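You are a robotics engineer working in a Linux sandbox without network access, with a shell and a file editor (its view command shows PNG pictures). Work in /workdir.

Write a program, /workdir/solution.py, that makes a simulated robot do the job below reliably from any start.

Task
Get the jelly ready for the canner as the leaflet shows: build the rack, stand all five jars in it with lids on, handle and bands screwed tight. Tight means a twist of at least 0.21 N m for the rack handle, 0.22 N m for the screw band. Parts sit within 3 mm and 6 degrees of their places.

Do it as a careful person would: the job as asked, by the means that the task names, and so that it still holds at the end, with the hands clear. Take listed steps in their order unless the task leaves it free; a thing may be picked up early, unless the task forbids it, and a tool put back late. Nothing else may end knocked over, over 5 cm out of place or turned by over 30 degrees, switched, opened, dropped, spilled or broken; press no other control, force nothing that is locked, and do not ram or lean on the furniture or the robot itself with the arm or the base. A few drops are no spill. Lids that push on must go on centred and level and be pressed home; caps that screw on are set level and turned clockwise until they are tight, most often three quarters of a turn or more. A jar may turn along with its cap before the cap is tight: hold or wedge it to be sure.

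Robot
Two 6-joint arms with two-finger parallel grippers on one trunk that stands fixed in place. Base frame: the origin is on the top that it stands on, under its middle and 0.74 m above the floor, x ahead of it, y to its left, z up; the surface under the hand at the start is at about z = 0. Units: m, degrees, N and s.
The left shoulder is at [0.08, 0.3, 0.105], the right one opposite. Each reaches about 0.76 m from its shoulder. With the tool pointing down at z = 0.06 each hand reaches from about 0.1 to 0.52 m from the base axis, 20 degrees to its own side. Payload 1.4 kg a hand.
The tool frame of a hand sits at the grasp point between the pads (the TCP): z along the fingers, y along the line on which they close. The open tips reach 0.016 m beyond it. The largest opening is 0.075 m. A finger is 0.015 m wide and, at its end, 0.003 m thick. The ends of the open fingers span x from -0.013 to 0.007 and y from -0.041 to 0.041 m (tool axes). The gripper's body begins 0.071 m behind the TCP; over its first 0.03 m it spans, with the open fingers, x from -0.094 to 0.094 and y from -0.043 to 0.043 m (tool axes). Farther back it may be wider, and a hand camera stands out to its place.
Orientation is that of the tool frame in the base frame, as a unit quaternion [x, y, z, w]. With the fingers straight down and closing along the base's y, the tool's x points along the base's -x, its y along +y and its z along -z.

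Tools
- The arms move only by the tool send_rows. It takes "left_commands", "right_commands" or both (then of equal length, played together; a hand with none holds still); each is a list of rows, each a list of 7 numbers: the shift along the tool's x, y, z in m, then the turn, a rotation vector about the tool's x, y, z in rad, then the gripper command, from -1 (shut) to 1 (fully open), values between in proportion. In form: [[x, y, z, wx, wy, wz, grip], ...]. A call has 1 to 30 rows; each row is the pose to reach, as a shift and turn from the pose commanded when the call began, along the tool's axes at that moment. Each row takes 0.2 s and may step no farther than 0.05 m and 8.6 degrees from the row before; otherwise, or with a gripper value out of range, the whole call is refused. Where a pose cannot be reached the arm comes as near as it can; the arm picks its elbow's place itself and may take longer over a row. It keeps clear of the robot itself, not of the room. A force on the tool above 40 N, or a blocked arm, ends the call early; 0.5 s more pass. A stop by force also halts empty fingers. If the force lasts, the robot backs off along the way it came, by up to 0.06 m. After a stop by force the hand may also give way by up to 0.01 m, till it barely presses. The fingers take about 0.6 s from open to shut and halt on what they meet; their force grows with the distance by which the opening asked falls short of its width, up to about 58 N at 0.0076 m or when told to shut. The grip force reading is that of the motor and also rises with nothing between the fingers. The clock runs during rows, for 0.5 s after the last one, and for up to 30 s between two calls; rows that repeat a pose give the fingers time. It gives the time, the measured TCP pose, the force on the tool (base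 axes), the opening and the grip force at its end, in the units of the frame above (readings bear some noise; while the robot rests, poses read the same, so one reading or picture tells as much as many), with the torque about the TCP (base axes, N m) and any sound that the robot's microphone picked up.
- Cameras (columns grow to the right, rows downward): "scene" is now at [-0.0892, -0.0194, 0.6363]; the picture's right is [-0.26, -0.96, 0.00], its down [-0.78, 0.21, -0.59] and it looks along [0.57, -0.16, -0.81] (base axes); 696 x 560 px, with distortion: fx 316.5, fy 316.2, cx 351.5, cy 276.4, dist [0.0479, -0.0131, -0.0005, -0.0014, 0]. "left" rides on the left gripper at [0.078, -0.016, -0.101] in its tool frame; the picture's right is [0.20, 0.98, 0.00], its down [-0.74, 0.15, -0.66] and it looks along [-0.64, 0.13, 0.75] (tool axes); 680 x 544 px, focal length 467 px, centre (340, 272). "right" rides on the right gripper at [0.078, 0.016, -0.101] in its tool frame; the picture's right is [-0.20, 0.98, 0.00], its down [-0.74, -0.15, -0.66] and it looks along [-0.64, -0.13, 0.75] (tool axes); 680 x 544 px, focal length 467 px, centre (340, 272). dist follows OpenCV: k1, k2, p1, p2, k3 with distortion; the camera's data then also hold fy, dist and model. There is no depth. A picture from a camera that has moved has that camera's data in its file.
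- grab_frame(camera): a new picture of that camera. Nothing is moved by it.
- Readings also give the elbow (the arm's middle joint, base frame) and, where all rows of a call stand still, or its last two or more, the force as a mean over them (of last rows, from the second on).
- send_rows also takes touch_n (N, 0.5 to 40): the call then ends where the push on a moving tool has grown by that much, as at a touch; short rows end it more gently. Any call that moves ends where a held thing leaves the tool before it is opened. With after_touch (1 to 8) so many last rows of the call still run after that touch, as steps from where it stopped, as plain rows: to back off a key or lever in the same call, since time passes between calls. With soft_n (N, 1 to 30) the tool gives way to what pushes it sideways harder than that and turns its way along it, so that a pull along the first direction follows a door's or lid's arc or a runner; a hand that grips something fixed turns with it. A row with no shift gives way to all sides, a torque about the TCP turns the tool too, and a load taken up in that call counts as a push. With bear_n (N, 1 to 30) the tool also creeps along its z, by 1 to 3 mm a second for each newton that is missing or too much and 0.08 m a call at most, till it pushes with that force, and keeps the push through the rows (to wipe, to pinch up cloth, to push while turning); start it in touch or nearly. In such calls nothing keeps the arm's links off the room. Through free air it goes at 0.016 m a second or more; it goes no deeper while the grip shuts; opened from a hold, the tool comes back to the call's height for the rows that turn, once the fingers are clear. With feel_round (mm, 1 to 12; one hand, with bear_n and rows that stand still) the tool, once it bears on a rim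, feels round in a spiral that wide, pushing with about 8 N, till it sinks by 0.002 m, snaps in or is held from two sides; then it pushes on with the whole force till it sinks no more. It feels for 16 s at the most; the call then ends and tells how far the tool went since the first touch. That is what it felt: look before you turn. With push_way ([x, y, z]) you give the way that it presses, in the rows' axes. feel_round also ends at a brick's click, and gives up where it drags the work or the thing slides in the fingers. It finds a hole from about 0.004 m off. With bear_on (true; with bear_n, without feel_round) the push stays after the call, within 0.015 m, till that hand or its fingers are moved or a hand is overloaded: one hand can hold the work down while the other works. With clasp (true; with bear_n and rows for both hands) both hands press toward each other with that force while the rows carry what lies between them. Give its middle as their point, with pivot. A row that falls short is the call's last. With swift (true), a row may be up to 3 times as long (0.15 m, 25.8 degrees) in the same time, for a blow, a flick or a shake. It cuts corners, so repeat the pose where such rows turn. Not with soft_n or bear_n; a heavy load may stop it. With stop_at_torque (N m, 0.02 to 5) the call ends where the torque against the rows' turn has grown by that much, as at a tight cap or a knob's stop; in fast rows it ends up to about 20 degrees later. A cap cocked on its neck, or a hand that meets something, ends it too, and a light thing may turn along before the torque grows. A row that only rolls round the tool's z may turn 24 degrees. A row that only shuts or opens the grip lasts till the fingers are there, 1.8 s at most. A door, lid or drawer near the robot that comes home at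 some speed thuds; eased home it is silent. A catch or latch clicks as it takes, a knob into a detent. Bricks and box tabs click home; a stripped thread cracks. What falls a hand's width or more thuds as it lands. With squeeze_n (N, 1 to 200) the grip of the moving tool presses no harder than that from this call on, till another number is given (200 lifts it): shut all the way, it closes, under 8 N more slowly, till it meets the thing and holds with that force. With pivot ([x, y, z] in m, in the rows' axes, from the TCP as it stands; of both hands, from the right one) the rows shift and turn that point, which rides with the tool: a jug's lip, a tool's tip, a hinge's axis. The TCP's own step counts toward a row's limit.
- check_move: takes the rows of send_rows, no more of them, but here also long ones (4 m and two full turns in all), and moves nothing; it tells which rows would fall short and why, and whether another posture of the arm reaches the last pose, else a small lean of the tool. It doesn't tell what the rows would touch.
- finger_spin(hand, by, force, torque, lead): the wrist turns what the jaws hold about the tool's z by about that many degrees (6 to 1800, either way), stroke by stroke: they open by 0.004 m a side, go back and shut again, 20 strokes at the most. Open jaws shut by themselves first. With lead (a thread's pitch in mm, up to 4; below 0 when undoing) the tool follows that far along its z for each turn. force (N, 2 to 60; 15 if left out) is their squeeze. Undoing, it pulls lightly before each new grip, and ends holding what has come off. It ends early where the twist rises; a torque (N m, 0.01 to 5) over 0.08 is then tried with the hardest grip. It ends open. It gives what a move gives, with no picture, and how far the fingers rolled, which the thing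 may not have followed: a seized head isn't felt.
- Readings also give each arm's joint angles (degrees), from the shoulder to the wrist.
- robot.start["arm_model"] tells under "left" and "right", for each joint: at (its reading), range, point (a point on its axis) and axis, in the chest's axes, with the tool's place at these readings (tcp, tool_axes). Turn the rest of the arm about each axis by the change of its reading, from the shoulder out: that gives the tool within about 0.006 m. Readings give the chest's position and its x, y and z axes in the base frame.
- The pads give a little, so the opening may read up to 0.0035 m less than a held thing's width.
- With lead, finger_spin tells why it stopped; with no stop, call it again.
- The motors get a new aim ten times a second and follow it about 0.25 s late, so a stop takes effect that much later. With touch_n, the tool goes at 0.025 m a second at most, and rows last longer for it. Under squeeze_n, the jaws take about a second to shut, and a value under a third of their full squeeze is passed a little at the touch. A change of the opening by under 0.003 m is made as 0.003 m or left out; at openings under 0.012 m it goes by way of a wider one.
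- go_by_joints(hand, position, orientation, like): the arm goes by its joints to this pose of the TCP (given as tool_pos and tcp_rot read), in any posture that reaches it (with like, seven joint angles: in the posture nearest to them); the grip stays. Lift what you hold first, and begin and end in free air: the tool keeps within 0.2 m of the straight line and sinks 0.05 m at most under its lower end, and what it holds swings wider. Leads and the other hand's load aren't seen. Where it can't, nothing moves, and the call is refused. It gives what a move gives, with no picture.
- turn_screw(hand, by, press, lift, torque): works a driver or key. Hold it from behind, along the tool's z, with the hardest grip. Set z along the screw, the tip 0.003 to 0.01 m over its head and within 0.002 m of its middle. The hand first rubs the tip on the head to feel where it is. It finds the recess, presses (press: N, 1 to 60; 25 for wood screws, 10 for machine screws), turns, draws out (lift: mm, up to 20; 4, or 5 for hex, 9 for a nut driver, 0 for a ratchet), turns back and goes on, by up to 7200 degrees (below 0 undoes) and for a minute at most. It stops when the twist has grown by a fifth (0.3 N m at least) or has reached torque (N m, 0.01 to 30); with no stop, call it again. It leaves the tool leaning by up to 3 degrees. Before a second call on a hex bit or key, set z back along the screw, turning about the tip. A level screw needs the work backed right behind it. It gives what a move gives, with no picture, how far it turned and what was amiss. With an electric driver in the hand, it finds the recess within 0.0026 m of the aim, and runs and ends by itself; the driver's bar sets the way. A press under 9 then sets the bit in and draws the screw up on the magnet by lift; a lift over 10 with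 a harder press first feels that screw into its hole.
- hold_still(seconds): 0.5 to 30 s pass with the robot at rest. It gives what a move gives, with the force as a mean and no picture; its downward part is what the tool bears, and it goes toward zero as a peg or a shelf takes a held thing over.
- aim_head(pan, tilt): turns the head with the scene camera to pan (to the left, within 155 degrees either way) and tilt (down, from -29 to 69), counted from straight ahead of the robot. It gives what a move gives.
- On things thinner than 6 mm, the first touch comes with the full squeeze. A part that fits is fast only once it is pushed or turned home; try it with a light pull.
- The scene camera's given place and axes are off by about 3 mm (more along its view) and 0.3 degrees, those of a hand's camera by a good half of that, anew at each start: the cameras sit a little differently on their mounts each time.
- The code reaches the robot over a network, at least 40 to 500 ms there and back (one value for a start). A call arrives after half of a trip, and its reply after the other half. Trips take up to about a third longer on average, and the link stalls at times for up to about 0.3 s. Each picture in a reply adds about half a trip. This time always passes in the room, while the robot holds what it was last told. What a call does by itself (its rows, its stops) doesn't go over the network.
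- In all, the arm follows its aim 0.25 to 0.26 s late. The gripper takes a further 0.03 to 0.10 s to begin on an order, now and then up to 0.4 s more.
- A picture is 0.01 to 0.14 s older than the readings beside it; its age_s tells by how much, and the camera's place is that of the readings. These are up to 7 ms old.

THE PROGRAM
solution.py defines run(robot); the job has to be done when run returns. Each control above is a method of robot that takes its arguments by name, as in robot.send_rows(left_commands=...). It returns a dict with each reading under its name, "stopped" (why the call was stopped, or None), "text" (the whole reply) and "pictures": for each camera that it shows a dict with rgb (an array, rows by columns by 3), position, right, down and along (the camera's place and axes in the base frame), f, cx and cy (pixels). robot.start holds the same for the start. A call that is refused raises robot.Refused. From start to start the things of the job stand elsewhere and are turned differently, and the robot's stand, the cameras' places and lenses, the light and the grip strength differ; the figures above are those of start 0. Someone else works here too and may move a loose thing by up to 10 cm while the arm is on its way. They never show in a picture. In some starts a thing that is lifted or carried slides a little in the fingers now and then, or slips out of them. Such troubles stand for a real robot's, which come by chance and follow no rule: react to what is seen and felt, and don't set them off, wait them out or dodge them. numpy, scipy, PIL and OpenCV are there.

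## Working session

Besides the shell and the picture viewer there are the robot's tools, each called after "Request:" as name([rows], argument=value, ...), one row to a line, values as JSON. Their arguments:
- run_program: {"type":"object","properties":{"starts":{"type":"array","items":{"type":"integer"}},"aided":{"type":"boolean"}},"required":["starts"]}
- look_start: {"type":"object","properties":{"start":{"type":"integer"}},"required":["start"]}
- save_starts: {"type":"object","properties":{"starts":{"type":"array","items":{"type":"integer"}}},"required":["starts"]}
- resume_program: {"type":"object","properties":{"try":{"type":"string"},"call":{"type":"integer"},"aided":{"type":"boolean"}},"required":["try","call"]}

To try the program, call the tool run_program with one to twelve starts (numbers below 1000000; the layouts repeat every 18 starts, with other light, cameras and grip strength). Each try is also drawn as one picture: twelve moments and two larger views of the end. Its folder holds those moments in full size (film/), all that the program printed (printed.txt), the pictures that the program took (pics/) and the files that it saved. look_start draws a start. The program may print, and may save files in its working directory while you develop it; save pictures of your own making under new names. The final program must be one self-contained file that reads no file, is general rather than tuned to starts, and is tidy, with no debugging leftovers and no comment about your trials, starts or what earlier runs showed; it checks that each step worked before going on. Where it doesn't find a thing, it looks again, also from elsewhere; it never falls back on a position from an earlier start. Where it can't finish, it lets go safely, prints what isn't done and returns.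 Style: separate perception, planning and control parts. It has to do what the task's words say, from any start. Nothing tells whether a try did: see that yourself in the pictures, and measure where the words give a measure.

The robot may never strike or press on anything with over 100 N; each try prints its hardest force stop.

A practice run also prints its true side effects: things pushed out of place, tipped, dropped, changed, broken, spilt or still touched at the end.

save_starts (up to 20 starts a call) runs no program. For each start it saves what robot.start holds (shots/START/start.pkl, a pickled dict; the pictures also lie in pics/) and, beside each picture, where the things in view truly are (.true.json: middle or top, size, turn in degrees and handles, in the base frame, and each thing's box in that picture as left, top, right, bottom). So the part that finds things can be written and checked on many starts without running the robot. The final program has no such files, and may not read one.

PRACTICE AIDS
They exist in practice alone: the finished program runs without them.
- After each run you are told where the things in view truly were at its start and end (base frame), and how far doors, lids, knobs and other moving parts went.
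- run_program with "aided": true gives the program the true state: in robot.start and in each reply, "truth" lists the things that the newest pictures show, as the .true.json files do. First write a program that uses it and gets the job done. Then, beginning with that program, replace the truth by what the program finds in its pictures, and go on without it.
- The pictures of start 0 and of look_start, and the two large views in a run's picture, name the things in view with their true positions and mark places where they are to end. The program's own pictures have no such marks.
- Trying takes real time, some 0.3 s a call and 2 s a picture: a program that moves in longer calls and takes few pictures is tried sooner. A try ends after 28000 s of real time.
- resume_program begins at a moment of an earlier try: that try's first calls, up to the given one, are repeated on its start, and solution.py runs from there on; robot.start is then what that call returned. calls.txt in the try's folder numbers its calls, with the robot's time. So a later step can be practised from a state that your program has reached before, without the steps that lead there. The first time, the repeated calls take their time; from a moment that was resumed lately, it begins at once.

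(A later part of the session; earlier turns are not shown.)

```bash
cd /workdir/dev/src; cat 24_survey* 25_world*
```

```text
# ---------------------------------------------------------------------------
# Perception: the table as the head camera shows it
# ---------------------------------------------------------------------------

MAT_TOP = 0.008
MAT_CORNERS = np.array([(-0.15, -0.136, 0), (0.15, -0.136, 0), (0.15, 0.136, 0), (-0.15, 0.136, 0)])
STRIP_CORNERS = np.array([(-0.15, 0.185, 0), (0.17, 0.185, 0), (0.17, 0.4, 0), (-0.15, 0.4, 0)])    # from a mat's middle
LEAFLET_CORNERS = np.array([(0.13, 0.209, 0.22), (0, 0.209, 0.003), (0, -0.209, 0.003), (0.13, -0.209, 0.22)])
MAT = Lines((MAT_CORNERS[k - 1], MAT_CORNERS[k], 40) for k in range(4))
LEAFLET = Lines((LEAFLET_CORNERS[k], LEAFLET_CORNERS[k + 1], 40) for k in range(3))
LEVEL = np.array([0.01, 0.01, 1e-4, 1e-4, 1e-4, 0.04])    # spread of a thing that can only slide and turn


class Overview:
    """A picture from the head, redrawn as plans of the table: one for each colour and height."""

    CELL = 0.0025
    GRID = np.stack(np.meshgrid(np.arange(-0.04, 0.72, CELL), np.arange(-0.85, 0.85, CELL), [0.0], indexing='ij'),
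                    -1)[:, :, 0]

    def __init__(self, view):
        self.view = view
        self.pixels = lru_cache(4)(lambda height: view.project(Overview.GRID + height * UP).astype(np.float32))

    def plan(self, colour, height, unseen=0.0):
        """How much of a colour shows at each spot of that height."""
        pixels = self.pixels(round(height, 3))
        return np.where(self.view.shows(pixels), sample(self.view.shares[colour], pixels), np.float32(unseen))

    def patch(self, colour, height, length, width, ahead=0.0):
        """A colour's mean share in a rectangle round each spot, or round a spot that lies farther ahead."""
        mean = cv2.blur(self.plan(colour, height, unseen=0.4), (round(width / self.CELL), round(length / self.CELL)))
        return np.roll(mean, -round(ahead / self.CELL), 0)

    def peaks(self, score, apart, count):
        """The cells of the highest scores that are not too near each other."""
        size = 2 * round(apart / self.CELL) + 1
        cells = np.argwhere((score == cv2.dilate(score, np.ones((size, size), np.uint8))) & (score > 0.01))
        return [tuple(cell) for cell in cells[np.argsort(-score[tuple(cells.T)])[:count]]]

    def best_fits(self, shape, score, height, count):
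        fits = [fit_outline(self.view, shape, [pose(place=self.GRID[cell] + height * UP)], LEVEL, 0.01)
                for cell in self.peaks(score, 0.08, count)]
        return [frame for frame, fit in sorted(fits, key=second, reverse=True) if fit > 0.35]

    def find_mats(self):
        score = self.patch('mat', MAT_TOP, 0.3, 0.27) - self.patch('mat', MAT_TOP, 0.34, 0.31)
        return self.best_fits(MAT, score * (score > 0.06), MAT_TOP, 2)

    def find_leaflet(self):
        score = (self.patch('steel', 0.017, 0.02, 0.42, 0.01) - self.patch('steel', 0, 0.02, 0.42, -0.01)
                 - 0.6 * self.patch('steel', 0.017, 0.02, 0.48, 0.01))
        score[-20:] = 0
        return self.best_fits(LEAFLET, score, 0, 1)

    def find_plate(self):
        score = self.patch('steel', PLATE_TOP, 0.17, 0.17) - 1.3 * self.patch('steel', PLATE_TOP, 0.27, 0.27)
        return self.best_fits(PLATE, score, 0, 3)[:1]

    def candidates(self, kind, rests, zone, count):
        """Poses within the zone at which a kind's marks show best, each with how well they do."""
        @cache
        def contrast(colour, height, size):
            plan = self.plan(colour, height)
            near, far = (cv2.GaussianBlur(plan, (0, 0), sigma / self.CELL) for sigma in (0.7 * size, 2.5 * size))
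            return near - 1.2 * far

        def score(rest):
            by_colour = {}
            for colour, point, size in kind.marks:
                x, y, z = apply(rest, point)
                plan, cells = contrast(colour, round(z + MAT_TOP / 2, 3), size), np.rint(np.divide((x, y), self.CELL))
                by_colour.setdefault(colour, []).append(np.roll(plan, -cells.astype(int), (0, 1)))
            means = np.maximum([np.mean(plans, 0) for plans in by_colour.values()], 0)
            return means.prod(0) ** (1 / len(means)) * zone

        best, which = np.zeros(zone.shape), np.zeros(zone.shape, int)
        for k, scores in enumerate(map(score, rests)):
            best, which = np.maximum(best, scores), np.where(scores > best, k, which)
        return [(shifted(rests[which[cell]], self.GRID[cell]), best[cell]) for cell in self.peaks(best, 0.03, count)]


def hide_robot(view, arms):
    """Masks the mast, the arms and the plates that they stand on."""
    view.hide(tube_points((0, 0, -0.02), (0, 0, 0.06), 0.06))
    view.hide(tube_points((0, 0, 0), (-0.12, 0, 0.45), 0.028))
    for arm in arms:
        view.hide(BASES[arm.side] + box_points((-0.04, -0.105, 0), (0.04, 0.105, 0.01), 1))
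        for link, points in zip(arm.model.links(arm.q), (COLUMN, UPPER_ARM, FOREARM, WRIST)):
            view.hide(apply(link, points))
        view.hide(apply(arm.tool, hand_points(arm.side, FULL_OPENING)))


# ---------------------------------------------------------------------------
# Perception: what is known of the table
# ---------------------------------------------------------------------------

class World:
    """The furniture, the rack with what has been put into it, and the loose parts."""

    def __init__(self):
        self.mats, self.leaflet, self.rack = [], None, None
        self.cloth, self.pucks, self.loose = [], [], []
        self.ghosts, self.pardoned = [], []    # parts that were not where they seemed to be; those given a second chance
        self.placed = {}    # the poses, in the rack's frame, of parts by their kind and place
        self.sealed, self.tight, self.handle_turn = set(), set(), 0.0
        self.upset, self.unsought = set(), set()    # the kinds of which one may have fallen; those not looked for since

    def seat(self, kind, place):
        """Where a part belongs, in the rack's frame. Lids and bands belong on their jar, wherever that stands."""
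        if kind in (LID, BAND):
            spot = self.placed[JAR, place][:3, 3]
        else:
            spot = apply(self.placed[DIVIDER, 0], RINGS[place]) if kind.count > 1 else np.zeros(3)
        return pose(place=spot * (1, 1, 0) + kind.seat * UP)

    def open_places(self, kind):
        """The places that lack a part of this kind and are ready for it."""
        if kind is SEALED_JAR:
            ready = self.sealed
        elif kind is JAR:
            ready = set(range(5)) - self.sealed if (HANDLE, 0) in self.tight else ()
        else:
            ready = [0] if kind is SPACER else self.places(KINDS[KINDS.index(kind) - 1])
        return [place for place in ready if (kind, place) not in self.placed]

    def places(self, kind):
        return [place for placed, place in self.placed if placed is kind]

    def not_tight(self, kind):
        screwed = self.places(kind) if kind in (HANDLE, BAND, SEALED_JAR) else ()
        return [place for place in screwed if (kind, place) not in self.tight]

    def wanted(self, kind):
        """How many parts of a kind have yet to go into the rack."""
        total = len(self.sealed) if kind is SEALED_JAR else kind.count - len(self.sealed) * (kind.count > 1)
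        return total - len(self.places(kind))

    def lying_about(self, kind):
        return [part for part in self.loose if part.kind is kind]

    def missing(self, kind):
        return self.wanted(kind) > len(self.lying_about(kind))

    def undone(self):
        kinds = (*KINDS, SEALED_JAR)
        return ([f'{self.wanted(kind)} {kind.name}(s) not in the rack' for kind in kinds if self.wanted(kind)]
                + [f'a {kind.name} not screwed tight' for kind in kinds for _ in self.not_tight(kind)])

    def in_rack(self, point):
        return distance(point, self.rack[:3, 3]) < PLATE_RADIUS

    def rests(self, kind):
        return [*kind.rests, *kind.falls] if kind in self.upset else kind.rests

    def take(self, part):
        if part in self.loose:
            self.loose.remove(part)
            on_puck = part.kind is LID and abs(part.frame[2, 3] - PUCK_TOP - 0.002) < 0.004
            if on_puck and all(distance(part.middle, puck) > 0.03 for puck in self.pucks):
                self.pucks.append(part.frame[:3, 3])

    def put(self, kind, place):
        self.placed[kind, place] = self.seat(kind, place)
        if kind is HANDLE:
            self.handle_turn = 0.0

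    def unseat(self, kind, place):
        """Counts a part in the rack as a loose one again."""
        self.loose.append(Part(kind, self.rack @ self.placed.pop((kind, place)), sure=True))
        self.upset.add(kind)

    def seal(self, place, band):
        """Counts a jar, its lid and its band, which has this pose, as one thing from now on."""
        for kind in (JAR, LID, BAND):
            self.placed.pop((kind, place), None)
        self.sealed.add(place)
        self.placed[SEALED_JAR, place] = levelled(inverse(self.rack) @ band, JAR.seat)

    def lose(self, part):
        """Notes that a part is not where it seemed to be."""
        if part in self.loose:
            self.loose.remove(part)
            self.ghosts.append(part)
            self.upset.add(part.kind)
            self.unsought.add(part.kind)

    def pardon(self, kind):
        """Gives the ghosts of a kind a second chance. Those in the rack don't show from afar, so they count at once."""
        before = [part for part in self.pardoned if part.kind is kind]
        for ghost in [ghost for ghost in self.ghosts if ghost.kind is kind and not ghost.near(before, 0.015)]:
            self.ghosts.remove(ghost)
            self.pardoned.append(ghost)
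            if self.in_rack(ghost.middle):
                self.loose.append(ghost)

    def drop(self, part):
        """Notes that a part has left the fingers. Over an open place of the rack it has most likely fallen into that."""
        self.upset.add(part.kind)
        self.unsought.add(part.kind)
        seats = [Part(part.kind, self.rack @ self.seat(part.kind, place), True) for place in self.open_places(part.kind)]
        self.loose += [seat for seat in seats if seat.near([part], 0.03)]

    def note_fallen(self, part):
        """Notes a part that has been found by its colours, unless it has been looked for there in vain too often."""
        if part and sum(part.near([ghost], 0.015) for ghost in self.ghosts if ghost.kind is part.kind) < 3:
            self.loose.append(part)

    def doubt(self, kind):
        """Gives up the loose parts of a kind, so that others are looked for."""
        for part in self.lying_about(kind):
            self.lose(part)

    def racked(self, skip=None):
        """The parts in the rack, but for those in the place to be skipped."""
        return [Part(kind, self.rack @ frame) for (kind, place), frame in self.placed.items()
                if kind.count == 1 or place != skip]

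    def inside_mat(self, point):
        """How far a point lies inside the edge of a mat; below 0 outside them."""
        return max(np.min(MAT_CORNERS[2, :2] - np.abs(apply(inverse(mat), point)[:2])) for mat in self.mats)

    def ground(self, point, radius=0.0):
        """The height of what a thing of this radius stands on."""
        return MAT_TOP * (self.inside_mat(point) > -radius)

    def grounds(self, point):
        """The heights that the ground may have at a point that is only roughly known, the likelier first."""
        return list(dict.fromkeys(self.ground(point, radius) for radius in (0, 0.012, -0.012)))

    def beside_mats(self):
        """The strips outside the mats, as columns. They hold a basket with a cloth in it, or a low tray."""
        strips = []
        for mat, sign in zip(sorted(self.mats, key=lambda mat: mat[1, 3]), (-1, 1)):
            corners = mat[:3, 3] * (1, 1, 0) + STRIP_CORNERS * (1, sign, 0)
            basket = any(abs(outline[:, 1].mean() - corners[:, 1].mean()) < 0.15 for outline in self.cloth)
            strips.append((corners, 0.023, 0.085) if basket else (corners, 0, 0.043))
        return strips

    def columns(self, without=None, skip=None):
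        """All that an arm has to keep clear of, each as a ground outline, a radius round it and a height."""
        columns = [(np.zeros(3), 0.06, 0.05), (np.zeros(3), 0.035, 0.7), (self.rack[:3, 3], PLATE_RADIUS, PLATE_TOP),
                   (self.rack[:3, 3], 0.004, STUD_TOP), *self.beside_mats()]
        for base in BASES.values():
            columns += [(base, 0.052, 0.14), (base + MAT_CORNERS * (0.25, 0.75, 0), 0, 0.008)]
        for part in np.linspace(0, 1, 24):
            edge = apply(self.leaflet, LEAFLET_CORNERS[1:3] + 1.5 * part * (LEAFLET_CORNERS[0] - LEAFLET_CORNERS[1]))
            columns.append((edge, 0.005, edge[0, 2] + 0.01))
        columns += [(apply(mat, MAT_CORNERS), 0, MAT_TOP) for mat in self.mats]
        columns += [(outline, 0, 0.105) for outline in self.cloth] + [(puck, 0.012, PUCK_TOP) for puck in self.pucks]
        parts = [part for part in self.loose + self.racked(skip) if without not in (part, part.kind)]
        return columns + [column for part in parts for column in part.columns()]

    def find_furniture(self, view):
        """Finds the mats, the leaflet and the rack plate. Returns whether all are known."""
        overview = Overview(view)
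        if len(mats := overview.find_mats()) == 2:
            self.mats = mats
            cloth = cv2.morphologyEx((overview.plan('cloth', 0.08) > 0.7).view(np.uint8), cv2.MORPH_OPEN, np.ones((7, 7)))
            outlines = cv2.findContours(cloth * self.zone(0.34), cv2.RETR_EXTERNAL, cv2.CHAIN_APPROX_SIMPLE)[0]
            self.cloth = [Overview.GRID[tuple(cv2.convexHull(outline)[:, 0].T[::-1])] for outline in outlines]
        self.leaflet = next(iter(overview.find_leaflet()), self.leaflet)
        self.rack = next(iter(overview.find_plate()), self.rack)
        return len(self.mats) == 2 and self.leaflet is not None and self.rack is not None

    def follow_plate(self, view):
        """Notes the rack's new place if a picture shows that it has been shifted."""
        for plate in Overview(view).find_plate():
            if 0.015 < distance(plate[:3, 3], self.rack[:3, 3]) < 0.13:
                self.rack = pose(self.rack[:3, :3], plate[:3, 3] * (1, 1, 0))

    def zone(self, beyond):
        """The cells of an overview that lie at most so far to the side of the mats' middles."""
        sides = [mat[1, 3] for mat in self.mats]
        x, y = Overview.GRID[..., 0], Overview.GRID[..., 1]
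        return (y > min(sides) - beyond) & (y < max(sides) + beyond) & (x < self.mats[0][0, 3] + 0.33)

    def open_zone(self):
        """The cells of an overview where a loose part may lie."""
        zone = self.zone(0.24).view(np.uint8)
        behind_leaflet = apply(self.leaflet, np.vstack([LEAFLET_CORNERS[1:3], LEAFLET_CORNERS[[3, 0]] * (2, 1.3, 0)]))
        strips = [corners + MAT_CORNERS * (0.2, 0, 0) + (0.03, 0, 0) for corners, _, _ in self.beside_mats()]
        for corners in [behind_leaflet] + strips:
            cells = (corners - Overview.GRID[0, 0])[:, 1::-1] / Overview.CELL
            cv2.fillConvexPoly(zone, cells.round().astype(np.int32), 0)
        return zone

    def update(self, view):
        """Checks the loose parts against a picture and adds missing ones."""
        overview, zone = Overview(view), self.open_zone()
        for part in self.racked():
            view.hide(hull_points(part.kind, part.frame), 2)
        for kind in (SEALED_JAR, JAR, BAND, HANDLE, DIVIDER, LID, SPACER):
            if kind is DIVIDER:
                view.hide(apply(self.rack, ring(20)[0] * PLATE_RADIUS + PLATE_TOP * UP), 1)
                view.hide(apply(self.leaflet, LEAFLET_CORNERS + np.outer((0.04, 0.008, -0.008, -0.04), (0, 1, 0))), 1)
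            if self.wanted(kind):
                self.update_kind(overview, zone, kind, self.wanted(kind))
            for part in self.lying_about(kind):
                view.hide(hull_points(kind, part.frame), 2)

    def update_kind(self, overview, zone, kind, wanted):
        view = overview.view
        spots = [(Part(kind, shifted(frame, self.ground(frame[:3, 3]) * UP)), colour)
                 for frame, colour in overview.candidates(kind, self.rests(kind), zone, wanted + 4)
                 if colour > kind.least[0]]
        known = self.lying_about(kind)
        kept = [part for part in known if part.sure or part.near([spot for spot, _ in spots], 0.02)
                or view.shows(view.project(hull_points(kind, part.frame))).mean() < 0.8]
        ghosts = [ghost for ghost in self.ghosts if ghost.kind is kind]
        found = [(self.refine(view, spot) * colour, spot) for spot, colour in spots
                 if len(kept) < wanted and not spot.near(ghosts, 0.015)]
        for merit, spot in sorted(found, key=first, reverse=True):
            if merit and len(kept) < wanted and not spot.near(kept, 0.03):
                kept.append(spot)
        unseen = [part for part in known if part not in kept][:wanted - len(kept)]
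        self.loose = [part for part in self.loose if part.kind is not kind] + kept + unseen

    def refine(self, view, part):
        """Fits a part that shows by its colours to the picture's edges. Returns how well it fits, or 0."""
        kind, spread = part.kind, (0.008, 0.008, 0.003, 0.06, 0.06, 0.1)
        guesses = attitudes(view, self, part) if kind is SPACER or kind in self.upset else [part.frame]
        if kind is HANDLE and not part.upright:
            guesses = list(handle_poses(view, self, part))
        fits = [fit_outline(view, kind.shape, [guess], spread, 0.012) for guess in guesses]
        if kind is SEALED_JAR:
            fits = [(frame, fit * (0.4 + kind.paint.share(view, frame))) for frame, fit in fits]
        part.frame, fit = max([(fits[0][0], fits[0][1] + 0.11)] + fits, key=second)
        if part.upright and kind is not HANDLE:
            height = kind.rests[0][2, 3] + self.ground(part.middle, 0.8 * min(kind.hull[0][0], 0.03))
            foot = view.on_level(view.project(part.frame[:3, 3]), height)
            part.frame = pose(rot(UP * bearing(part.frame[:3, 0])), foot)
        fit = min(fit, max(map(second, fits)))
        return fit * (fit > kind.least[1]) * (1 + 0.15 * part.upright)
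```

```bash
cd /workdir/dev/src; cat 26_close*
```

```text
# ---------------------------------------------------------------------------
# Perception: close looks with a hand's camera
# ---------------------------------------------------------------------------

GOOD_FIT = 0.42
RACK_ON_PLATE = pose(rot(UP * 0.1 * np.pi), -PLATE_TOP * UP)    # the leaflet has a ring between two spokes of holes
STANDING = np.array([0.003, 0.003, 0.002, 0.012, 0.012, 0.02])
TUMBLED = np.array([0.005, 0.005, 0.004, 0.12, 0.12, 0.12])
LID_SPREAD = np.array([0.002, 0.002, 0.001, 0.03, 0.03, 0.001])


def levelled(frame, height=None):
    """The frame stood upright, at its own height or the one given."""
    up = frame[:3, 2] * np.sign(frame[2, 2])
    place = frame[:3, 3] if height is None else frame[:3, 3] * (1, 1, 0) + height * UP
    return pose(rot(np.cross(up, UP)) @ frame[:3, :3], place)


def swung(frame):
    """The frame, and the same turned by up to a tenth of a turn either way."""
    return [frame @ pose(rot(UP * angle)) for angle in sorted(np.linspace(-0.6, 0.6, 13), key=abs)]


def hide_part(view, part, spare=0.0):
    """Masks a part, but for the openings in it."""
    out = ring(20)[0]
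    if part.kind is BAND and not spare:
        for ways in zip(out, np.roll(out, 1, 0)):
            view.hide(apply(part.frame, [way * radius + z * UP for way in ways for radius, z in BAND_SECTION]), 2)
        return
    for radius, low, high in part.kind.hull if part.kind is not DIVIDER else part.kind.hull[1:]:
        view.hide(apply(part.frame, np.vstack([out * (radius + spare) + z * UP for z in (low, high + spare)])))


def hide_nearer(view, parts, point):
    for part in parts:
        if distance(part.middle, view.eye) < distance(point, view.eye) - 0.02:
            hide_part(view, part, 0.001)


def attitudes(view, world, part):
    """A part in every way that it may stand or lie, on the same line of sight. From afar these look alike."""
    kind, axis = part.kind, part.frame[:3, 2]
    if kind in (DIVIDER, HANDLE):
        return [part.frame]
    poses = []
    for rest in world.rests(kind):
        way = rest[:3, 2] * (-1 if kind is SPACER and rest[:3, 2] @ axis < 0 else 1)
        turn = Rotation.align_vectors([way], [axis])[0].as_matrix() @ part.frame[:3, :3]
        middle = view.on_level(view.project(part.middle), Part(kind, rest).middle[2] + world.ground(part.middle))
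        poses.append(pose(turn, middle - kind.hull[-1][2] / 2 * way))
    return poses


def handle_poses(view, world, handle):
    """A lying handle swung a little about its knob, with either end on whatever may be under it."""
    seen, axis = apply(handle.frame, KNOB * UP), handle.frame[:3, 2]
    for swing, below_knob in itertools.product((0, -0.1, 0.1, -0.22, 0.22), world.grounds(seen)):
        knob = view.on_level(view.project(seen), below_knob + 0.0165)
        foot = knob * (1, 1, 0) - KNOB * heading(bearing(axis) + swing)
        for below_foot in world.grounds(foot):
            way = unit(knob - foot - (below_foot + 0.009) * UP)
            yield pose(rot(np.cross(axis, way)) @ handle.frame[:3, :3], knob - KNOB * way)


def resting_poses(view, world, part):
    """How a part that is about there may rest. A jar or a band may stand aslant over a mat's edge."""
    radius, point = part.kind.hull[0][0], part.frame[:3, 3]
    if part.kind is HANDLE and not part.upright:
        return [part.frame, *handle_poses(view, world, part)]
    if part.kind is DIVIDER:
        return swung(part.frame)
    if part.frame[2, 2] < 0.7 or part.kind not in (JAR, BAND) or abs(world.inside_mat(point)) > radius + 0.012:
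        return [part.frame]
    inward = unit([world.inside_mat(point + 0.001 * axis) - world.inside_mat(point) for axis in np.eye(3)])
    turn = levelled(part.frame)[:3, :3]
    return [part.frame] + [pose(rot(slope * np.cross(inward, UP)) @ turn, point * (1, 1, 0) + height * UP)
                           for slope, height in ((0, 0), (0, MAT_TOP), (0.17, 0.004), (0.28, 0.0065))]


def leaning(part):
    """A part tipped a little in every direction, as when it has come to rest on something."""
    return [pose(rot(0.22 * way), part.middle + 0.003 * UP) @ shifted(part.frame, -part.middle) for way in ring(6)[0]]


def by_colour(views, kind, middle, reach):
    """The pose in any attitude, about within reach of a point, in which a part covers most of its colours in the views."""
    half = kind.hull[-1][2] / 2 * UP
    turns, middles = Rotation.random(5000, CHANCE), middle + reach * CHANCE.uniform(-1, 1, (5000, 3))
    for scatter in np.geomspace(1, 0.04, 18):
        matrices = turns.as_matrix()
        filled, matched = sum(kind.paint.cover(view, matrices, middles - matrices @ half) for view in views)
        merits = np.where(middles[:, 2] > 0.8 * half[2], matched - 0.45 * filled, -np.inf)
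        ranks = np.argsort(-merits)[np.arange(800) % int(15 + 90 * scatter)]
        best = pose(matrices[ranks[0]], middles[ranks[0]] - matrices[ranks[0]] @ half)
        turns = Rotation.from_rotvec(CHANCE.normal(0, 0.45 * scatter, (800, 3))) * turns[ranks]
        middles = middles[ranks] + CHANCE.normal(0, 0.012 * scatter, (800, 3))
    return best


def find_fallen(views, world, kind):
    """A part that lies in or beside the rack in any attitude, by its colours in several views, or None."""
    masked = [view.copy() for view in views]
    for view, other in itertools.product(masked, world.loose + world.racked()):
        if other.kind is HANDLE or other.kind.paint and other.kind.paint.patches.keys() & kind.paint.patches.keys():
            hide_part(view, other, 0.001)
    part = Part(kind, by_colour(masked, kind, world.rack[:3, 3] + 0.05 * UP, np.array([0.16, 0.16, 0.04])), sure=True)
    covers = np.array([kind.paint.cover(view, part.frame[None, :3, :3], part.frame[None, :3, 3])[:, 0] for view in masked])
    showing = (covers[:, 1] > 0.5 * covers[:, 0]) & (covers[:, 1] > 0.002)
    note('fallen', at=part.frame, covers=covers.T * 100, truth=(kind, part.frame))  #dev
    if showing.sum() < 2:
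        return None
    flipped = part.frame @ pose(rot((np.pi, 0, 0)), kind.hull[-1][2] * UP)
    fits = [[fit_tumbled(views[k], world, Part(kind, frame)) for k in np.argsort(-covers[:, 1])[:3]]
            for frame in [part.frame, flipped][:1 + (kind is not SEALED_JAR)]]
    part.frame = max(max(fits, key=lambda found: sum(map(second, found))), key=second)[0]
    note('tumbled', at=part.frame, fits=np.array([list(map(second, found)) for found in fits]), truth=(kind, part.frame))  #dev
    return part


def fit_tumbled(view, world, part):
    """Fits a part whose attitude is only roughly known. Returns its pose and how well the picture bears that out."""
    view, frame = view.copy(), part.frame
    hide_nearer(view, world.racked(), part.middle)
    for _ in range(3):
        guesses = [frame, *leaning(Part(part.kind, frame))]
        frame, fit = fit_outline(view, part.kind.shape, guesses, TUMBLED, 0.008, paint=part.kind.paint)
    return frame, fit


def locate(view, world, part, search):
    """The pose of a part that lies within `search` of where it is thought to, or None."""
    hide_nearer(view, [other for other in world.loose + world.racked() if other is not part], part.middle)
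    kind, spread = part.kind, (search / 2, search / 2, 0.003, 0.04, 0.04, 0.15)
    frame, fit = fit_outline(view, kind.shape, resting_poses(view, world, part), spread, search)
    if kind is HANDLE:
        again = fit_outline(view, kind.shape, resting_poses(view, world, Part(HANDLE, frame)), spread, search / 2)
        frame, fit = max((frame, fit), again, key=second)
    elif kind.paint and frame[2, 2] < 0.9:
        frame, fit = fit_tumbled(view, world, Part(kind, frame))
    if kind is SPACER or kind in world.upset and not (kind.paint and world.in_rack(part.middle)):
        other, other_fit = fit_outline(view, kind.shape, attitudes(view, world, part), spread, search, paint=kind.paint)
        frame, fit = (other, other_fit) if other_fit > fit + 0.03 else (frame, fit)
    if fit < GOOD_FIT + 0.1:
        other, other_fit = fit_outline(view, kind.shape, leaning(part), (0.01, 0.01, 0.006, 0.1, 0.1, 0.15), search)
        frame, fit = (other, other_fit) if other_fit > GOOD_FIT + 0.1 else (frame, fit)
    note('locate', kind.name, fit=fit, at=frame, moved=gap(part.frame, frame), truth=(kind, frame))  #dev
    if fit < GOOD_FIT or kind is LID and shows_jelly(view, frame[:3, 3]):
        return None
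    return levelled(frame) if abs(frame[2, 2]) > 0.998 else frame


def locate_in_hand(view, tool, cargo, grip):
    """The cargo's pose in tool axes, or None. Between flat pads it can slide and swivel."""
    pads = apply(cargo.frame, grip.height * UP)
    for angles, search, enough in (((0, -0.08, 0.08), 0.005, 0.6), ((-0.18, 0.18, -0.3, 0.3, 0), 0.012, GOOD_FIT)):
        guesses = [tool @ pose(rot((0, angle, 0)), pads) @ shifted(cargo.frame, -pads) for angle in angles]
        if cargo.kind is DIVIDER:
            guesses += swung(tool @ cargo.frame)
        frame, fit = fit_outline(view, cargo.kind.shape, guesses, (0.6 * search, 0.001, 0.6 * search, 0.03, 0.08, 0.03),
                                 search, tool[:3, :3])
        note('in hand', cargo.kind.name, fit=fit, moved=gap(cargo.frame, inverse(tool) @ frame))  #dev
        if fit > enough * (0.75 if cargo.kind is DIVIDER else 1):
            return inverse(tool) @ frame
    return None


def locate_rack(view, world, wide=False):
    """The rack's pose by the holes in its plate, else by the outlines of its parts, or None."""
    if sighting := sight_plate(view, world.rack[:3, 3]):
        rack = view.frame @ sighting[0] @ RACK_ON_PLATE
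        rack = rack @ fifths(rack, world.rack)
        note('plate', n=sighting[1], moved=gap(world.rack, rack))  #dev
    else:
        parts = [(part.kind.shape, inverse(world.rack) @ part.frame) for part in world.racked()]
        guesses = swung(world.rack) if wide else [world.rack]
        rack, fit = fit_outline(view, Group([(PLATE, pose())] + parts), guesses, STANDING, 0.015 if wide else 0.008)
        note('rack', fit=fit, moved=gap(world.rack, rack))  #dev
        if fit < (1 if wide else 0.7) * GOOD_FIT:
            return None
    world.rack = levelled(rack, 0)
    return rack


def locate_racked(view, world, shape, frame, place):
    """The pose of something that stands about there in a place of the rack, or None."""
    hide_nearer(view, world.racked(place), frame[:3, 3])
    found, fit = fit_outline(view, shape, swung(frame) if shape is DIVIDER.shape else [frame], STANDING, 0.007)
    if shape is LID.shape:
        found, fit = fit_outline(view, shape, [found, frame], (0.004, 0.004, 0.002, 0.08, 0.08, 0.001), 0.015)
    note('racked', fit=fit, moved=gap(frame, found))  #dev
    return found if fit > GOOD_FIT else None


def locate_seat(view, world, kind, place):
    """The pose that a part is to take in the rack, as this picture shows it, or None."""
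    if kind not in (LID, BAND):
        rack = locate_rack(view, world)
        return None if rack is None else rack @ world.seat(kind, place)
    shape = JAR.shape if kind is LID else LIDDED_JAR
    if (jar := locate_racked(view, world, shape, world.rack @ world.placed[JAR, place], place)) is None:
        return None
    world.placed[JAR, place] = levelled(inverse(world.rack) @ jar, JAR.seat)
    seat = jar @ pose(place=(LID.seat - JAR.seat) * UP)
    if kind is BAND:
        lid, fit = fit_outline(view, LID.shape, [seat], LID_SPREAD, 0.007)
        note('lid', fit=fit, moved=gap(seat, lid), truth=(LID, lid), truth2=(JAR, jar))  #dev
        seat = shifted(lid if fit > GOOD_FIT else seat, (BAND.seat - LID.seat) * UP)
    return seat


def measure_seated(view, world, kind, place):
    """How far a part in the rack is off its place, as a shift and a turn, or None. Notes how it stands."""
    if kind not in (LID, BAND):
        locate_rack(view, world)
    if (found := locate_racked(view, world, kind.shape, world.rack @ world.placed[kind, place], place)) is None:
        return None
    found = inverse(world.rack) @ found
    if kind is DIVIDER:
        found = found @ fifths(found, np.eye(4))
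    world.placed[kind, place] = found if kind is LID else levelled(found, kind.seat)
    return gap(world.seat(kind, place), found)


def sits_well(kind, off):
    """Judges what `measure_seated` gives. What was felt to slide home sits well even if it doesn't show."""
    if off is None:
        return kind not in (HANDLE, LID, BAND)
    askew = np.hypot(off[3], off[4]) > 0.05 or kind is DIVIDER and abs(off[5]) > 0.06
    return np.hypot(off[0], off[1]) < 0.006 and off[2] < (0.0065 if kind in (HANDLE, BAND) else 0.005) and not askew


def shows_jelly(view, middle):
    """Whether a jar's mouth is open, by the colour round its middle."""
    red, green, _ = np.median(sample(view.rgb.astype(np.float32), view.project(middle + 0.008 * ring(12)[0])), 0)
    return red > 1.8 * green


def shows_amiss(view, world, kind, place):
    """Whether this picture shows that a part in the rack doesn't sit well."""
    if (off := measure_seated(view, world, kind, place)) is None:
        return kind is LID
    note('beneath', off=off)  #dev
    return not sits_well(kind, off)


def hangs_on(view, world, band, place):
    """Whether the jar of a place has come along with its band, which has been raised to this pose."""
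    standing = world.rack @ world.placed[JAR, place]
    hanging = pose(standing[:3, :3], band[:3, 3] - (BAND_ON_JAR + 0.002) * UP)
    hide_nearer(view, world.racked(place), standing[:3, 3])
    fits = [fit_outline(view, LIDDED_JAR, [frame], (0.0015, 0.0015, 0.001, 0.012, 0.012, 0.02), 0.004)[1]
            for frame in (standing, hanging)]
    lid_left = fit_outline(view, LID.shape, [levelled(world.rack @ world.placed[LID, place])], LID_SPREAD, 0.005)[1]
    note('hangs', fits=np.array(fits), lid=lid_left, truth=(JAR, standing))  #dev
    return lid_left < 0.35 and fits[1] > fits[0] - 0.08


def locate_carried(view, carrier, frame):
    """The pose of the sealed jar that another hand holds about there, or None."""
    for finger in finger_slices(carrier.width):
        view.hide(apply(carrier.tool, finger[:3].reshape(-1, 3)), 6)
    found, fit = fit_outline(view, SEALED_JAR.shape, [frame], (0.004, 0.004, 0.004, 0.02, 0.02, 0.02), 0.012)
    note('carried', fit=fit, moved=gap(frame, found))  #dev
    return found if fit > GOOD_FIT else None
```

```bash
cd /workdir/dev/src; cat 50_job*
```

```text
# ---------------------------------------------------------------------------
# The job
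# ---------------------------------------------------------------------------

ATTEMPTS, MOST_SETBACKS = 6, 40    # for one step in a row, and in all
FREE_RUN, MOST_RUN = np.radians([1100, 2400])    # turning of the handle: till it may get tight, and at most
MOST_WRINGS = 12    # strokes on a band while the other hand holds the jar
RUN_DOWN = np.radians(450)    # what a band takes from the top of its thread to the lid


class Job:
    def __init__(self, robot):
        self.link, self.world = Link(robot), World()
        self.hands = {side: Hand(self.link, side, self.world) for side in SIDES}
        self.head_home = self.head = tuple(robot.start['head pan, tilt'])
        self.setbacks = 0
        self.shunned = Counter()    # extra costs of the grasps that have failed

    @property
    def planner(self):
        return Planner(self.world, {side: hand.model for side, hand in self.hands.items()}, self.shunned)

    def use(self, side):
        """One hand, with the other out of its way."""
        self.hands[opposite(side)].park()
        return self.hands[side]

    # Looking about

    def head_view(self, pan=0, tilt=0):
        aim = self.head_home[0] + pan, min(self.head_home[1] + tilt, 68)
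        if aim != self.head:
            self.head = aim
            self.link.call('aim_head', pan=aim[0], tilt=aim[1])
        view = View(self.link.picture('scene'))
        hide_robot(view, self.hands.values())
        return view

    def head_views(self):
        yield from (self.head_view(*aim) for aim in ((0, 0), (30, 8), (-30, 8), (0, -15)))

    def hand_views(self, side, tools, room):
        self.hands[side].opening = FULL_OPENING
        for tool in tools:
            if self.hands[side].mover.crowding(tool, room)[0] < 2:
                self.use(side).go(tool, room)
                yield self.hands[side].look()

    def rack_views(self):
        """Views of the rack by the nearer hand."""
        middle = self.world.rack[:3, 3]
        side = min(SIDES, key=lambda side: distance(BASES[side], middle))
        yield from self.hand_views(side, plate_lookouts(self.hands[side].model, middle), Room(self.world.columns()))

    def all_views(self):
        """Views of the table, the likeliest to show something new first."""
        heads = self.head_views()
        for chosen, count in ((slice(1), 1), (slice(1, None), 3)):
            for hand in self.hands.values():
                hand.park()
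            yield from itertools.islice(heads, count)
            for side, hand in self.hands.items():
                yield from self.hand_views(side, list(lookouts(hand.model))[chosen], Room(self.world.columns()))
        yield from self.rack_views()

    def search(self, kinds):
        """Looks about till no part of these kinds is missing."""
        world, views = self.world, self.all_views()
        for kind in kinds:
            if kind.paint and kind in world.upset and world.missing(kind) and (near := list(self.rack_views())):
                world.note_fallen(find_fallen(near, world, kind))
        while any(map(world.missing, kinds)) and (view := next(views, None)):
            world.update(view)
            note('survey', world=world)  #dev
        world.unsought -= set(kinds)
        for kind in kinds:
            if not world.lying_about(kind):
                world.pardon(kind)

    def find_rack(self):
        """Looks afresh where the rack stands and how it is turned. Returns the view that showed it."""
        for hand in self.hands.values():
            hand.park()
        self.world.follow_plate(self.head_view())
        for view in self.rack_views():
            if locate_rack(view, self.world, wide=True) is not None:
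                return view
        raise Setback("the rack doesn't show")

    # Getting ready

    def clear_view(self):
        """Lifts the hands and swings the arms aside."""
        for swing in (0, 1):
            for hand in self.hands.values():
                q = solve_joints(hand.side, parked(hand.side)) * (swing, 1, 1, 1, 1, 1)
                hand.drive(hand.q, q, 5 + 9 * swing)

    def find_table(self):
        for view in self.head_views():
            if self.world.find_furniture(view):
                self.world.update(view)
                note('survey', world=self.world)  #dev
                return
        raise Setback("the rack plate, the mats or the leaflet don't show")

    def calibrate(self):
        """Finds out, by looking at the plate in several postures, where the hands and their cameras truly are."""
        middle, sightings, guesses = self.world.rack[:3, 3], [], {}
        room = Room([(outline, radius + 0.015, height + 0.025) for outline, radius, height in self.world.columns()])
        for side, hand in self.hands.items():
            views, count = [], len(sightings)
            for view in self.hand_views(side, plate_lookouts(hand.model, middle), room):
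                views.append(view)
                if sighting := sight_plate(view, middle):
                    read = solve_joints(side, view.told @ inverse(camera_mount(side)))
                    sightings.append(dict(side=side, read=read, ways=hand.ways.copy(), plate=sighting[0]))
            hand.go(parked(side), room)
            if len(sightings) < count + 4 or (mount := find_mount(side, views)) is None:
                self.find_table()
                raise Setback(f"the {side} hand's camera doesn't show the plate and the fingers well enough")
            guesses[side] = ArmModel(side, mount, hand.model.home)
        models, plate, errors = calibrate(sightings, guesses, middle)
        note('calibrated', errors=errors * 1e3, moved=(plate[:2, 3] - middle[:2]) * 1e3, truth=('plate', plate))  #dev
        if errors.max() > 0.004:
            self.find_table()
            raise Setback('the sightings of the plate disagree')
        for side, hand in self.hands.items():
            hand.model = models[side]
        self.world.rack = plate @ RACK_ON_PLATE

    # The steps of the leaflet

    def install(self, kind):
        """Gets one more part of a kind into the rack, by way of resting spots if need be."""
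        world = self.world
        for _ in range(5):
            if kind not in world.unsought:
                world.update(self.head_view())
            if kind in world.unsought or not world.lying_about(kind):
                self.search([kind])
            if (hop := self.planner.next_hop(kind, world.open_places(kind))) is None:
                world.doubt(kind)
                raise Setback(f'no {kind.name} is within reach')
            note('HOP', kind.name, hop=hop)  #dev
            hand, hop.part.frame, place = self.use(hop.side), hop.frame, hop.spot.place
            with self.trying(kind, hop.side, hop.lean):
                hand.take(hop.part, hop.grip, hop.tool)
                hand.lift()
                if place is None:
                    hand.set_down(hop.spot)
                else:
                    hand.put_in(place, self.planner.seat_room(kind, place))
                    return self.check_seat(hand.look(), kind, place)
        raise Setback(f'the {kind.name} gets no nearer to its place')

    @contextmanager
    def trying(self, *grasp_key):
        """Makes a grasp less likely to be chosen again if what is done with it fails."""
        try:
            yield
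        except Setback:
            self.shunned[grasp_key] += 0.6
            raise

    def check_seat(self, view, kind, place):
        """Makes sure that a part sits well in the rack. One that doesn't counts as loose again."""
        world = self.world
        off = measure_seated(view, world, kind, place)
        if off is None and kind not in (SPACER, JAR, SEALED_JAR):
            offs = (measure_seated(view, world, kind, place) for view in self.rack_views())
            off = next((off for off in offs if off is not None), None)
        note('SEATED', kind.name, place=place, off=off, truth=(kind, world.rack @ world.seat(kind, place)), truth2=(JAR if kind in (LID, BAND) else 'plate', world.rack @ world.seat(kind, place)))  #dev
        if not sits_well(kind, off) and not (kind is HANDLE and off is not None):
            world.unseat(kind, place)
            raise Setback(f"the {kind.name} doesn't sit well")

    def reach_for(self, kind, place):
        """Brings a hand to a part in the rack that is to be turned.

        Returns the hand, the part, the tool's pose in its frame and the angle of a stroke."""
        part = Part(kind, self.world.rack @ self.world.placed[kind, place])
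        if (turning := self.planner.turning(kind, place, part.frame)) is None:
            raise Setback(f'no room to turn the {kind.name}')
        side, tool, angle = turning
        note('TURNING', side, deg=np.degrees(angle), q=np.degrees(solve_joints(side, tool)))  #dev
        hand = self.use(side)
        hand.opening = kind.grips[0].width + TURNING_PLAY
        hold = inverse(part.frame) @ tool
        for back in (0.025, 0.01):
            hand.go(backed(part.frame @ hold, back))
            if not hand.sight(part, place):
                hand.retreat()
                self.check_seat(hand.look(), kind, place)
                raise Setback(f"the {kind.name} doesn't show in its place")
        return hand, part, hold, angle

    def tighten_handle(self, place):
        """Screws the handle down, feeling for the twist, and bearing on the plate so that it doesn't turn along."""
        hand, part, hold, angle = self.reach_for(HANDLE, place)
        for _ in range(int(MOST_RUN / angle)):
            self.world.handle_turn += angle
            near_end = self.world.handle_turn > FREE_RUN
            halts = np.linspace(0, angle, int(angle / 0.18) + 2 if near_end else 3)[1:]
            if hand.stroke(part, hold, halts, 14 if near_end else 6):
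                note('HANDLE TIGHT', total=np.degrees(self.world.handle_turn))  #dev
                self.world.tight.add((HANDLE, place))
                hand.retreat(0.025)
                off = measure_seated(self.find_rack(), self.world, DIVIDER, place)
                note('SEATED clamped', off=off, truth=(DIVIDER, self.world.rack), truth2=('plate', self.world.rack))  #dev
                return
            hand.sight(part, place)
        raise Setback("the handle doesn't get tight")

    def run_down(self, place):
        """Screws a band down as far as it goes before the jar turns along, and makes sure that it has caught."""
        hand, part, hold, angle = self.reach_for(BAND, place)
        count, high = int(np.ceil(RUN_DOWN / angle)), part.frame[2, 3]
        for _ in range(count):
            hand.stroke(part, hold, [RUN_DOWN / count], 8)
            hand.sight(part, place)
        note('RUN DOWN', high=1e3 * high, now=1e3 * part.frame[2, 3], truth=(BAND, part.frame))  #dev
        if part.frame[2, 3] > min(high - 0.002, BAND.seat):
            hand.seize(part, BAND.grips[0], part.frame @ hold)
            del self.world.placed[BAND, place]
            if not hand.jar_follows(place):
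                raise Setback("the band hasn't caught its thread")
        self.world.seal(place, part.frame)
        if hand.cargo:
            hand.let_go()

    def tighten_band(self, place):
        """Lifts a jar by its band, tightens that while the other hand holds the glass, and stands the jar back."""
        world = self.world
        jar = Part(SEALED_JAR, world.rack @ world.placed[SEALED_JAR, place])
        room = self.planner.seat_room(SEALED_JAR, place)
        for side, lean, tool in self.planner.lifts(place)[:5]:
            if meeting := self.planner.meeting(side, inverse(tool) @ jar.frame, room):
                break
        else:
            raise Setback('the hands find no place to meet')
        note('LIFT', side, lean=lean, q=np.degrees(solve_joints(side, tool)), meet=meeting[0] @ inverse(tool) @ jar.frame)  #dev
        twister, holder = self.use(side), self.hands[opposite(side)]
        with self.trying(SEALED_JAR, side, lean):
            twister.take(jar, SEALED_JAR.grips[0], tool, (0.03,))
            del world.placed[SEALED_JAR, place]
            twister.lift()
            twister.go(meeting[0])
            jar = self.hold_glass(holder, twister, meeting[1])
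            hold = inverse(twister.cargo.frame)
            for _ in range(MOST_WRINGS):
                tight = twister.wring(holder)
                twister.grip_afresh(holder, jar, hold)
                if tight:
                    break
            else:
                raise Setback("the band doesn't get tight")
            world.tight.add((SEALED_JAR, place))
            self.withdraw(holder)
            twister.put_in(place, room)
        self.check_seat(twister.look(), SEALED_JAR, place)

    def hold_glass(self, holder, carrier, hold):
        """Grips the jar that the other hand carries. Returns the jar as it is then."""
        carrier.see_cargo()
        jar = Part(SEALED_JAR, carrier.carried)
        holder.opening = GLASS_GRIP.opening
        holder.go(backed(jar.frame @ hold, APPROACH), self.room_beside(carrier))
        for back in (APPROACH / 2, 0):
            if (seen := locate_carried(holder.look(), carrier, jar.frame)) is not None:
                jar.frame = seen
            if back:
                holder.move(backed(jar.frame @ hold, back))
        holder.close_on(jar, GLASS_GRIP, jar.frame @ hold, GLASS_GRIP.squeeze)
        return Part(SEALED_JAR, carrier.carried)

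    def room_beside(self, hand):
        return Room(self.world.columns(), hand.mover.body(hand.tool, hand.q))

    def withdraw(self, hand):
        """Takes an empty hand away from whatever it is at, and parks it."""
        if travel(hand.tool, parked(hand.side)) > 0.08:
            if hand.opening < hand.width - 0.003:
                hand.press(0)
                hand.open(min(hand.width + 0.02, FULL_OPENING))
            hand.retreat(APPROACH)
            hand.go(parked(hand.side), self.room_beside(self.hands[opposite(hand.side)]))

    # Setbacks

    def recover(self):
        """Sets down what a hand still holds and gets both arms out of the way."""
        for hand in self.hands.values():
            if hand.cargo and hand.opening:
                hand.shut(hand.grip.squeeze)
            if hand.cargo and not hand.holds(hand.grip):
                self.world.drop(Part(hand.cargo.kind, hand.carried))
                hand.cargo, hand.load = None, 0.0
        for hand in sorted(self.hands.values(), key=lambda hand: hand.cargo is not None):
            if hand.cargo:
                with suppress(Setback):
                    hand.lift()
                if (spot := self.planner.nearest_rest(hand.side, hand.cargo, hand.grip)) is None:
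                    raise Setback(f'no room to set the {hand.cargo.kind.name} down')
                hand.set_down(spot)
            self.withdraw(hand)

    def clear_up(self):
        """Recovers, if need be by putting a cargo down where it is. Returns whether the hands are clear."""
        if any(self.attempt(self.recover) for _ in range(3)):
            return True
        for hand in self.hands.values():
            if hand.cargo:
                self.attempt(hand.abandon)
        return self.persist(self.recover)

    def attempt(self, step, *arguments):
        """Tries a step. Returns whether it has worked."""
        try:
            step(*arguments)
        except Setback as setback:
            self.setbacks += 1
            print(f'Setback: {setback}.')
            note('SETBACK', str(setback), trace=True)  #dev
            return False
        return True

    def persist(self, step):
        return any(self.attempt(step) for _ in range(ATTEMPTS))

    def steps_left(self):
        """The steps that can be taken now, in the leaflet's order."""
        screwing = {HANDLE: self.tighten_handle, BAND: self.run_down, SEALED_JAR: self.tighten_band}
        for kind in (SEALED_JAR, *KINDS):
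            yield from ((screwing[kind], place) for place in self.world.not_tight(kind))
            if self.world.open_places(kind):
                yield self.install, kind

    def take_steps(self):
        """Takes step after step, leaving out those that keep failing. Returns whether the robot can go on."""
        failures = Counter()
        while step := next((step for step in self.steps_left() if failures[step] < ATTEMPTS), None):
            if self.attempt(*step):
                del failures[step]
                continue
            failures[step] += 1
            if self.setbacks > MOST_SETBACKS or not self.clear_up():
                return False
            if failures[step] % 2 == 0:
                self.attempt(self.find_rack)
        return True

    def work(self):
        self.clear_view()
        if self.persist(self.find_table) and self.persist(self.calibrate):
            self.attempt(self.search, KINDS)
            if self.take_steps():
                self.take_steps()

    def finish(self):
        """Lets go, clears the hands and says what is left undone."""
        if self.world.rack is not None:
            self.clear_up()
        undone = self.world.undone()
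        print('Not done: ' + '; '.join(undone) + '.' if undone else 'The rack is built and all five jars are sealed.')


def run(robot):
    job = Job(robot)
    watch(job)  #dev
    job.attempt(job.work)
    job.finish()
```

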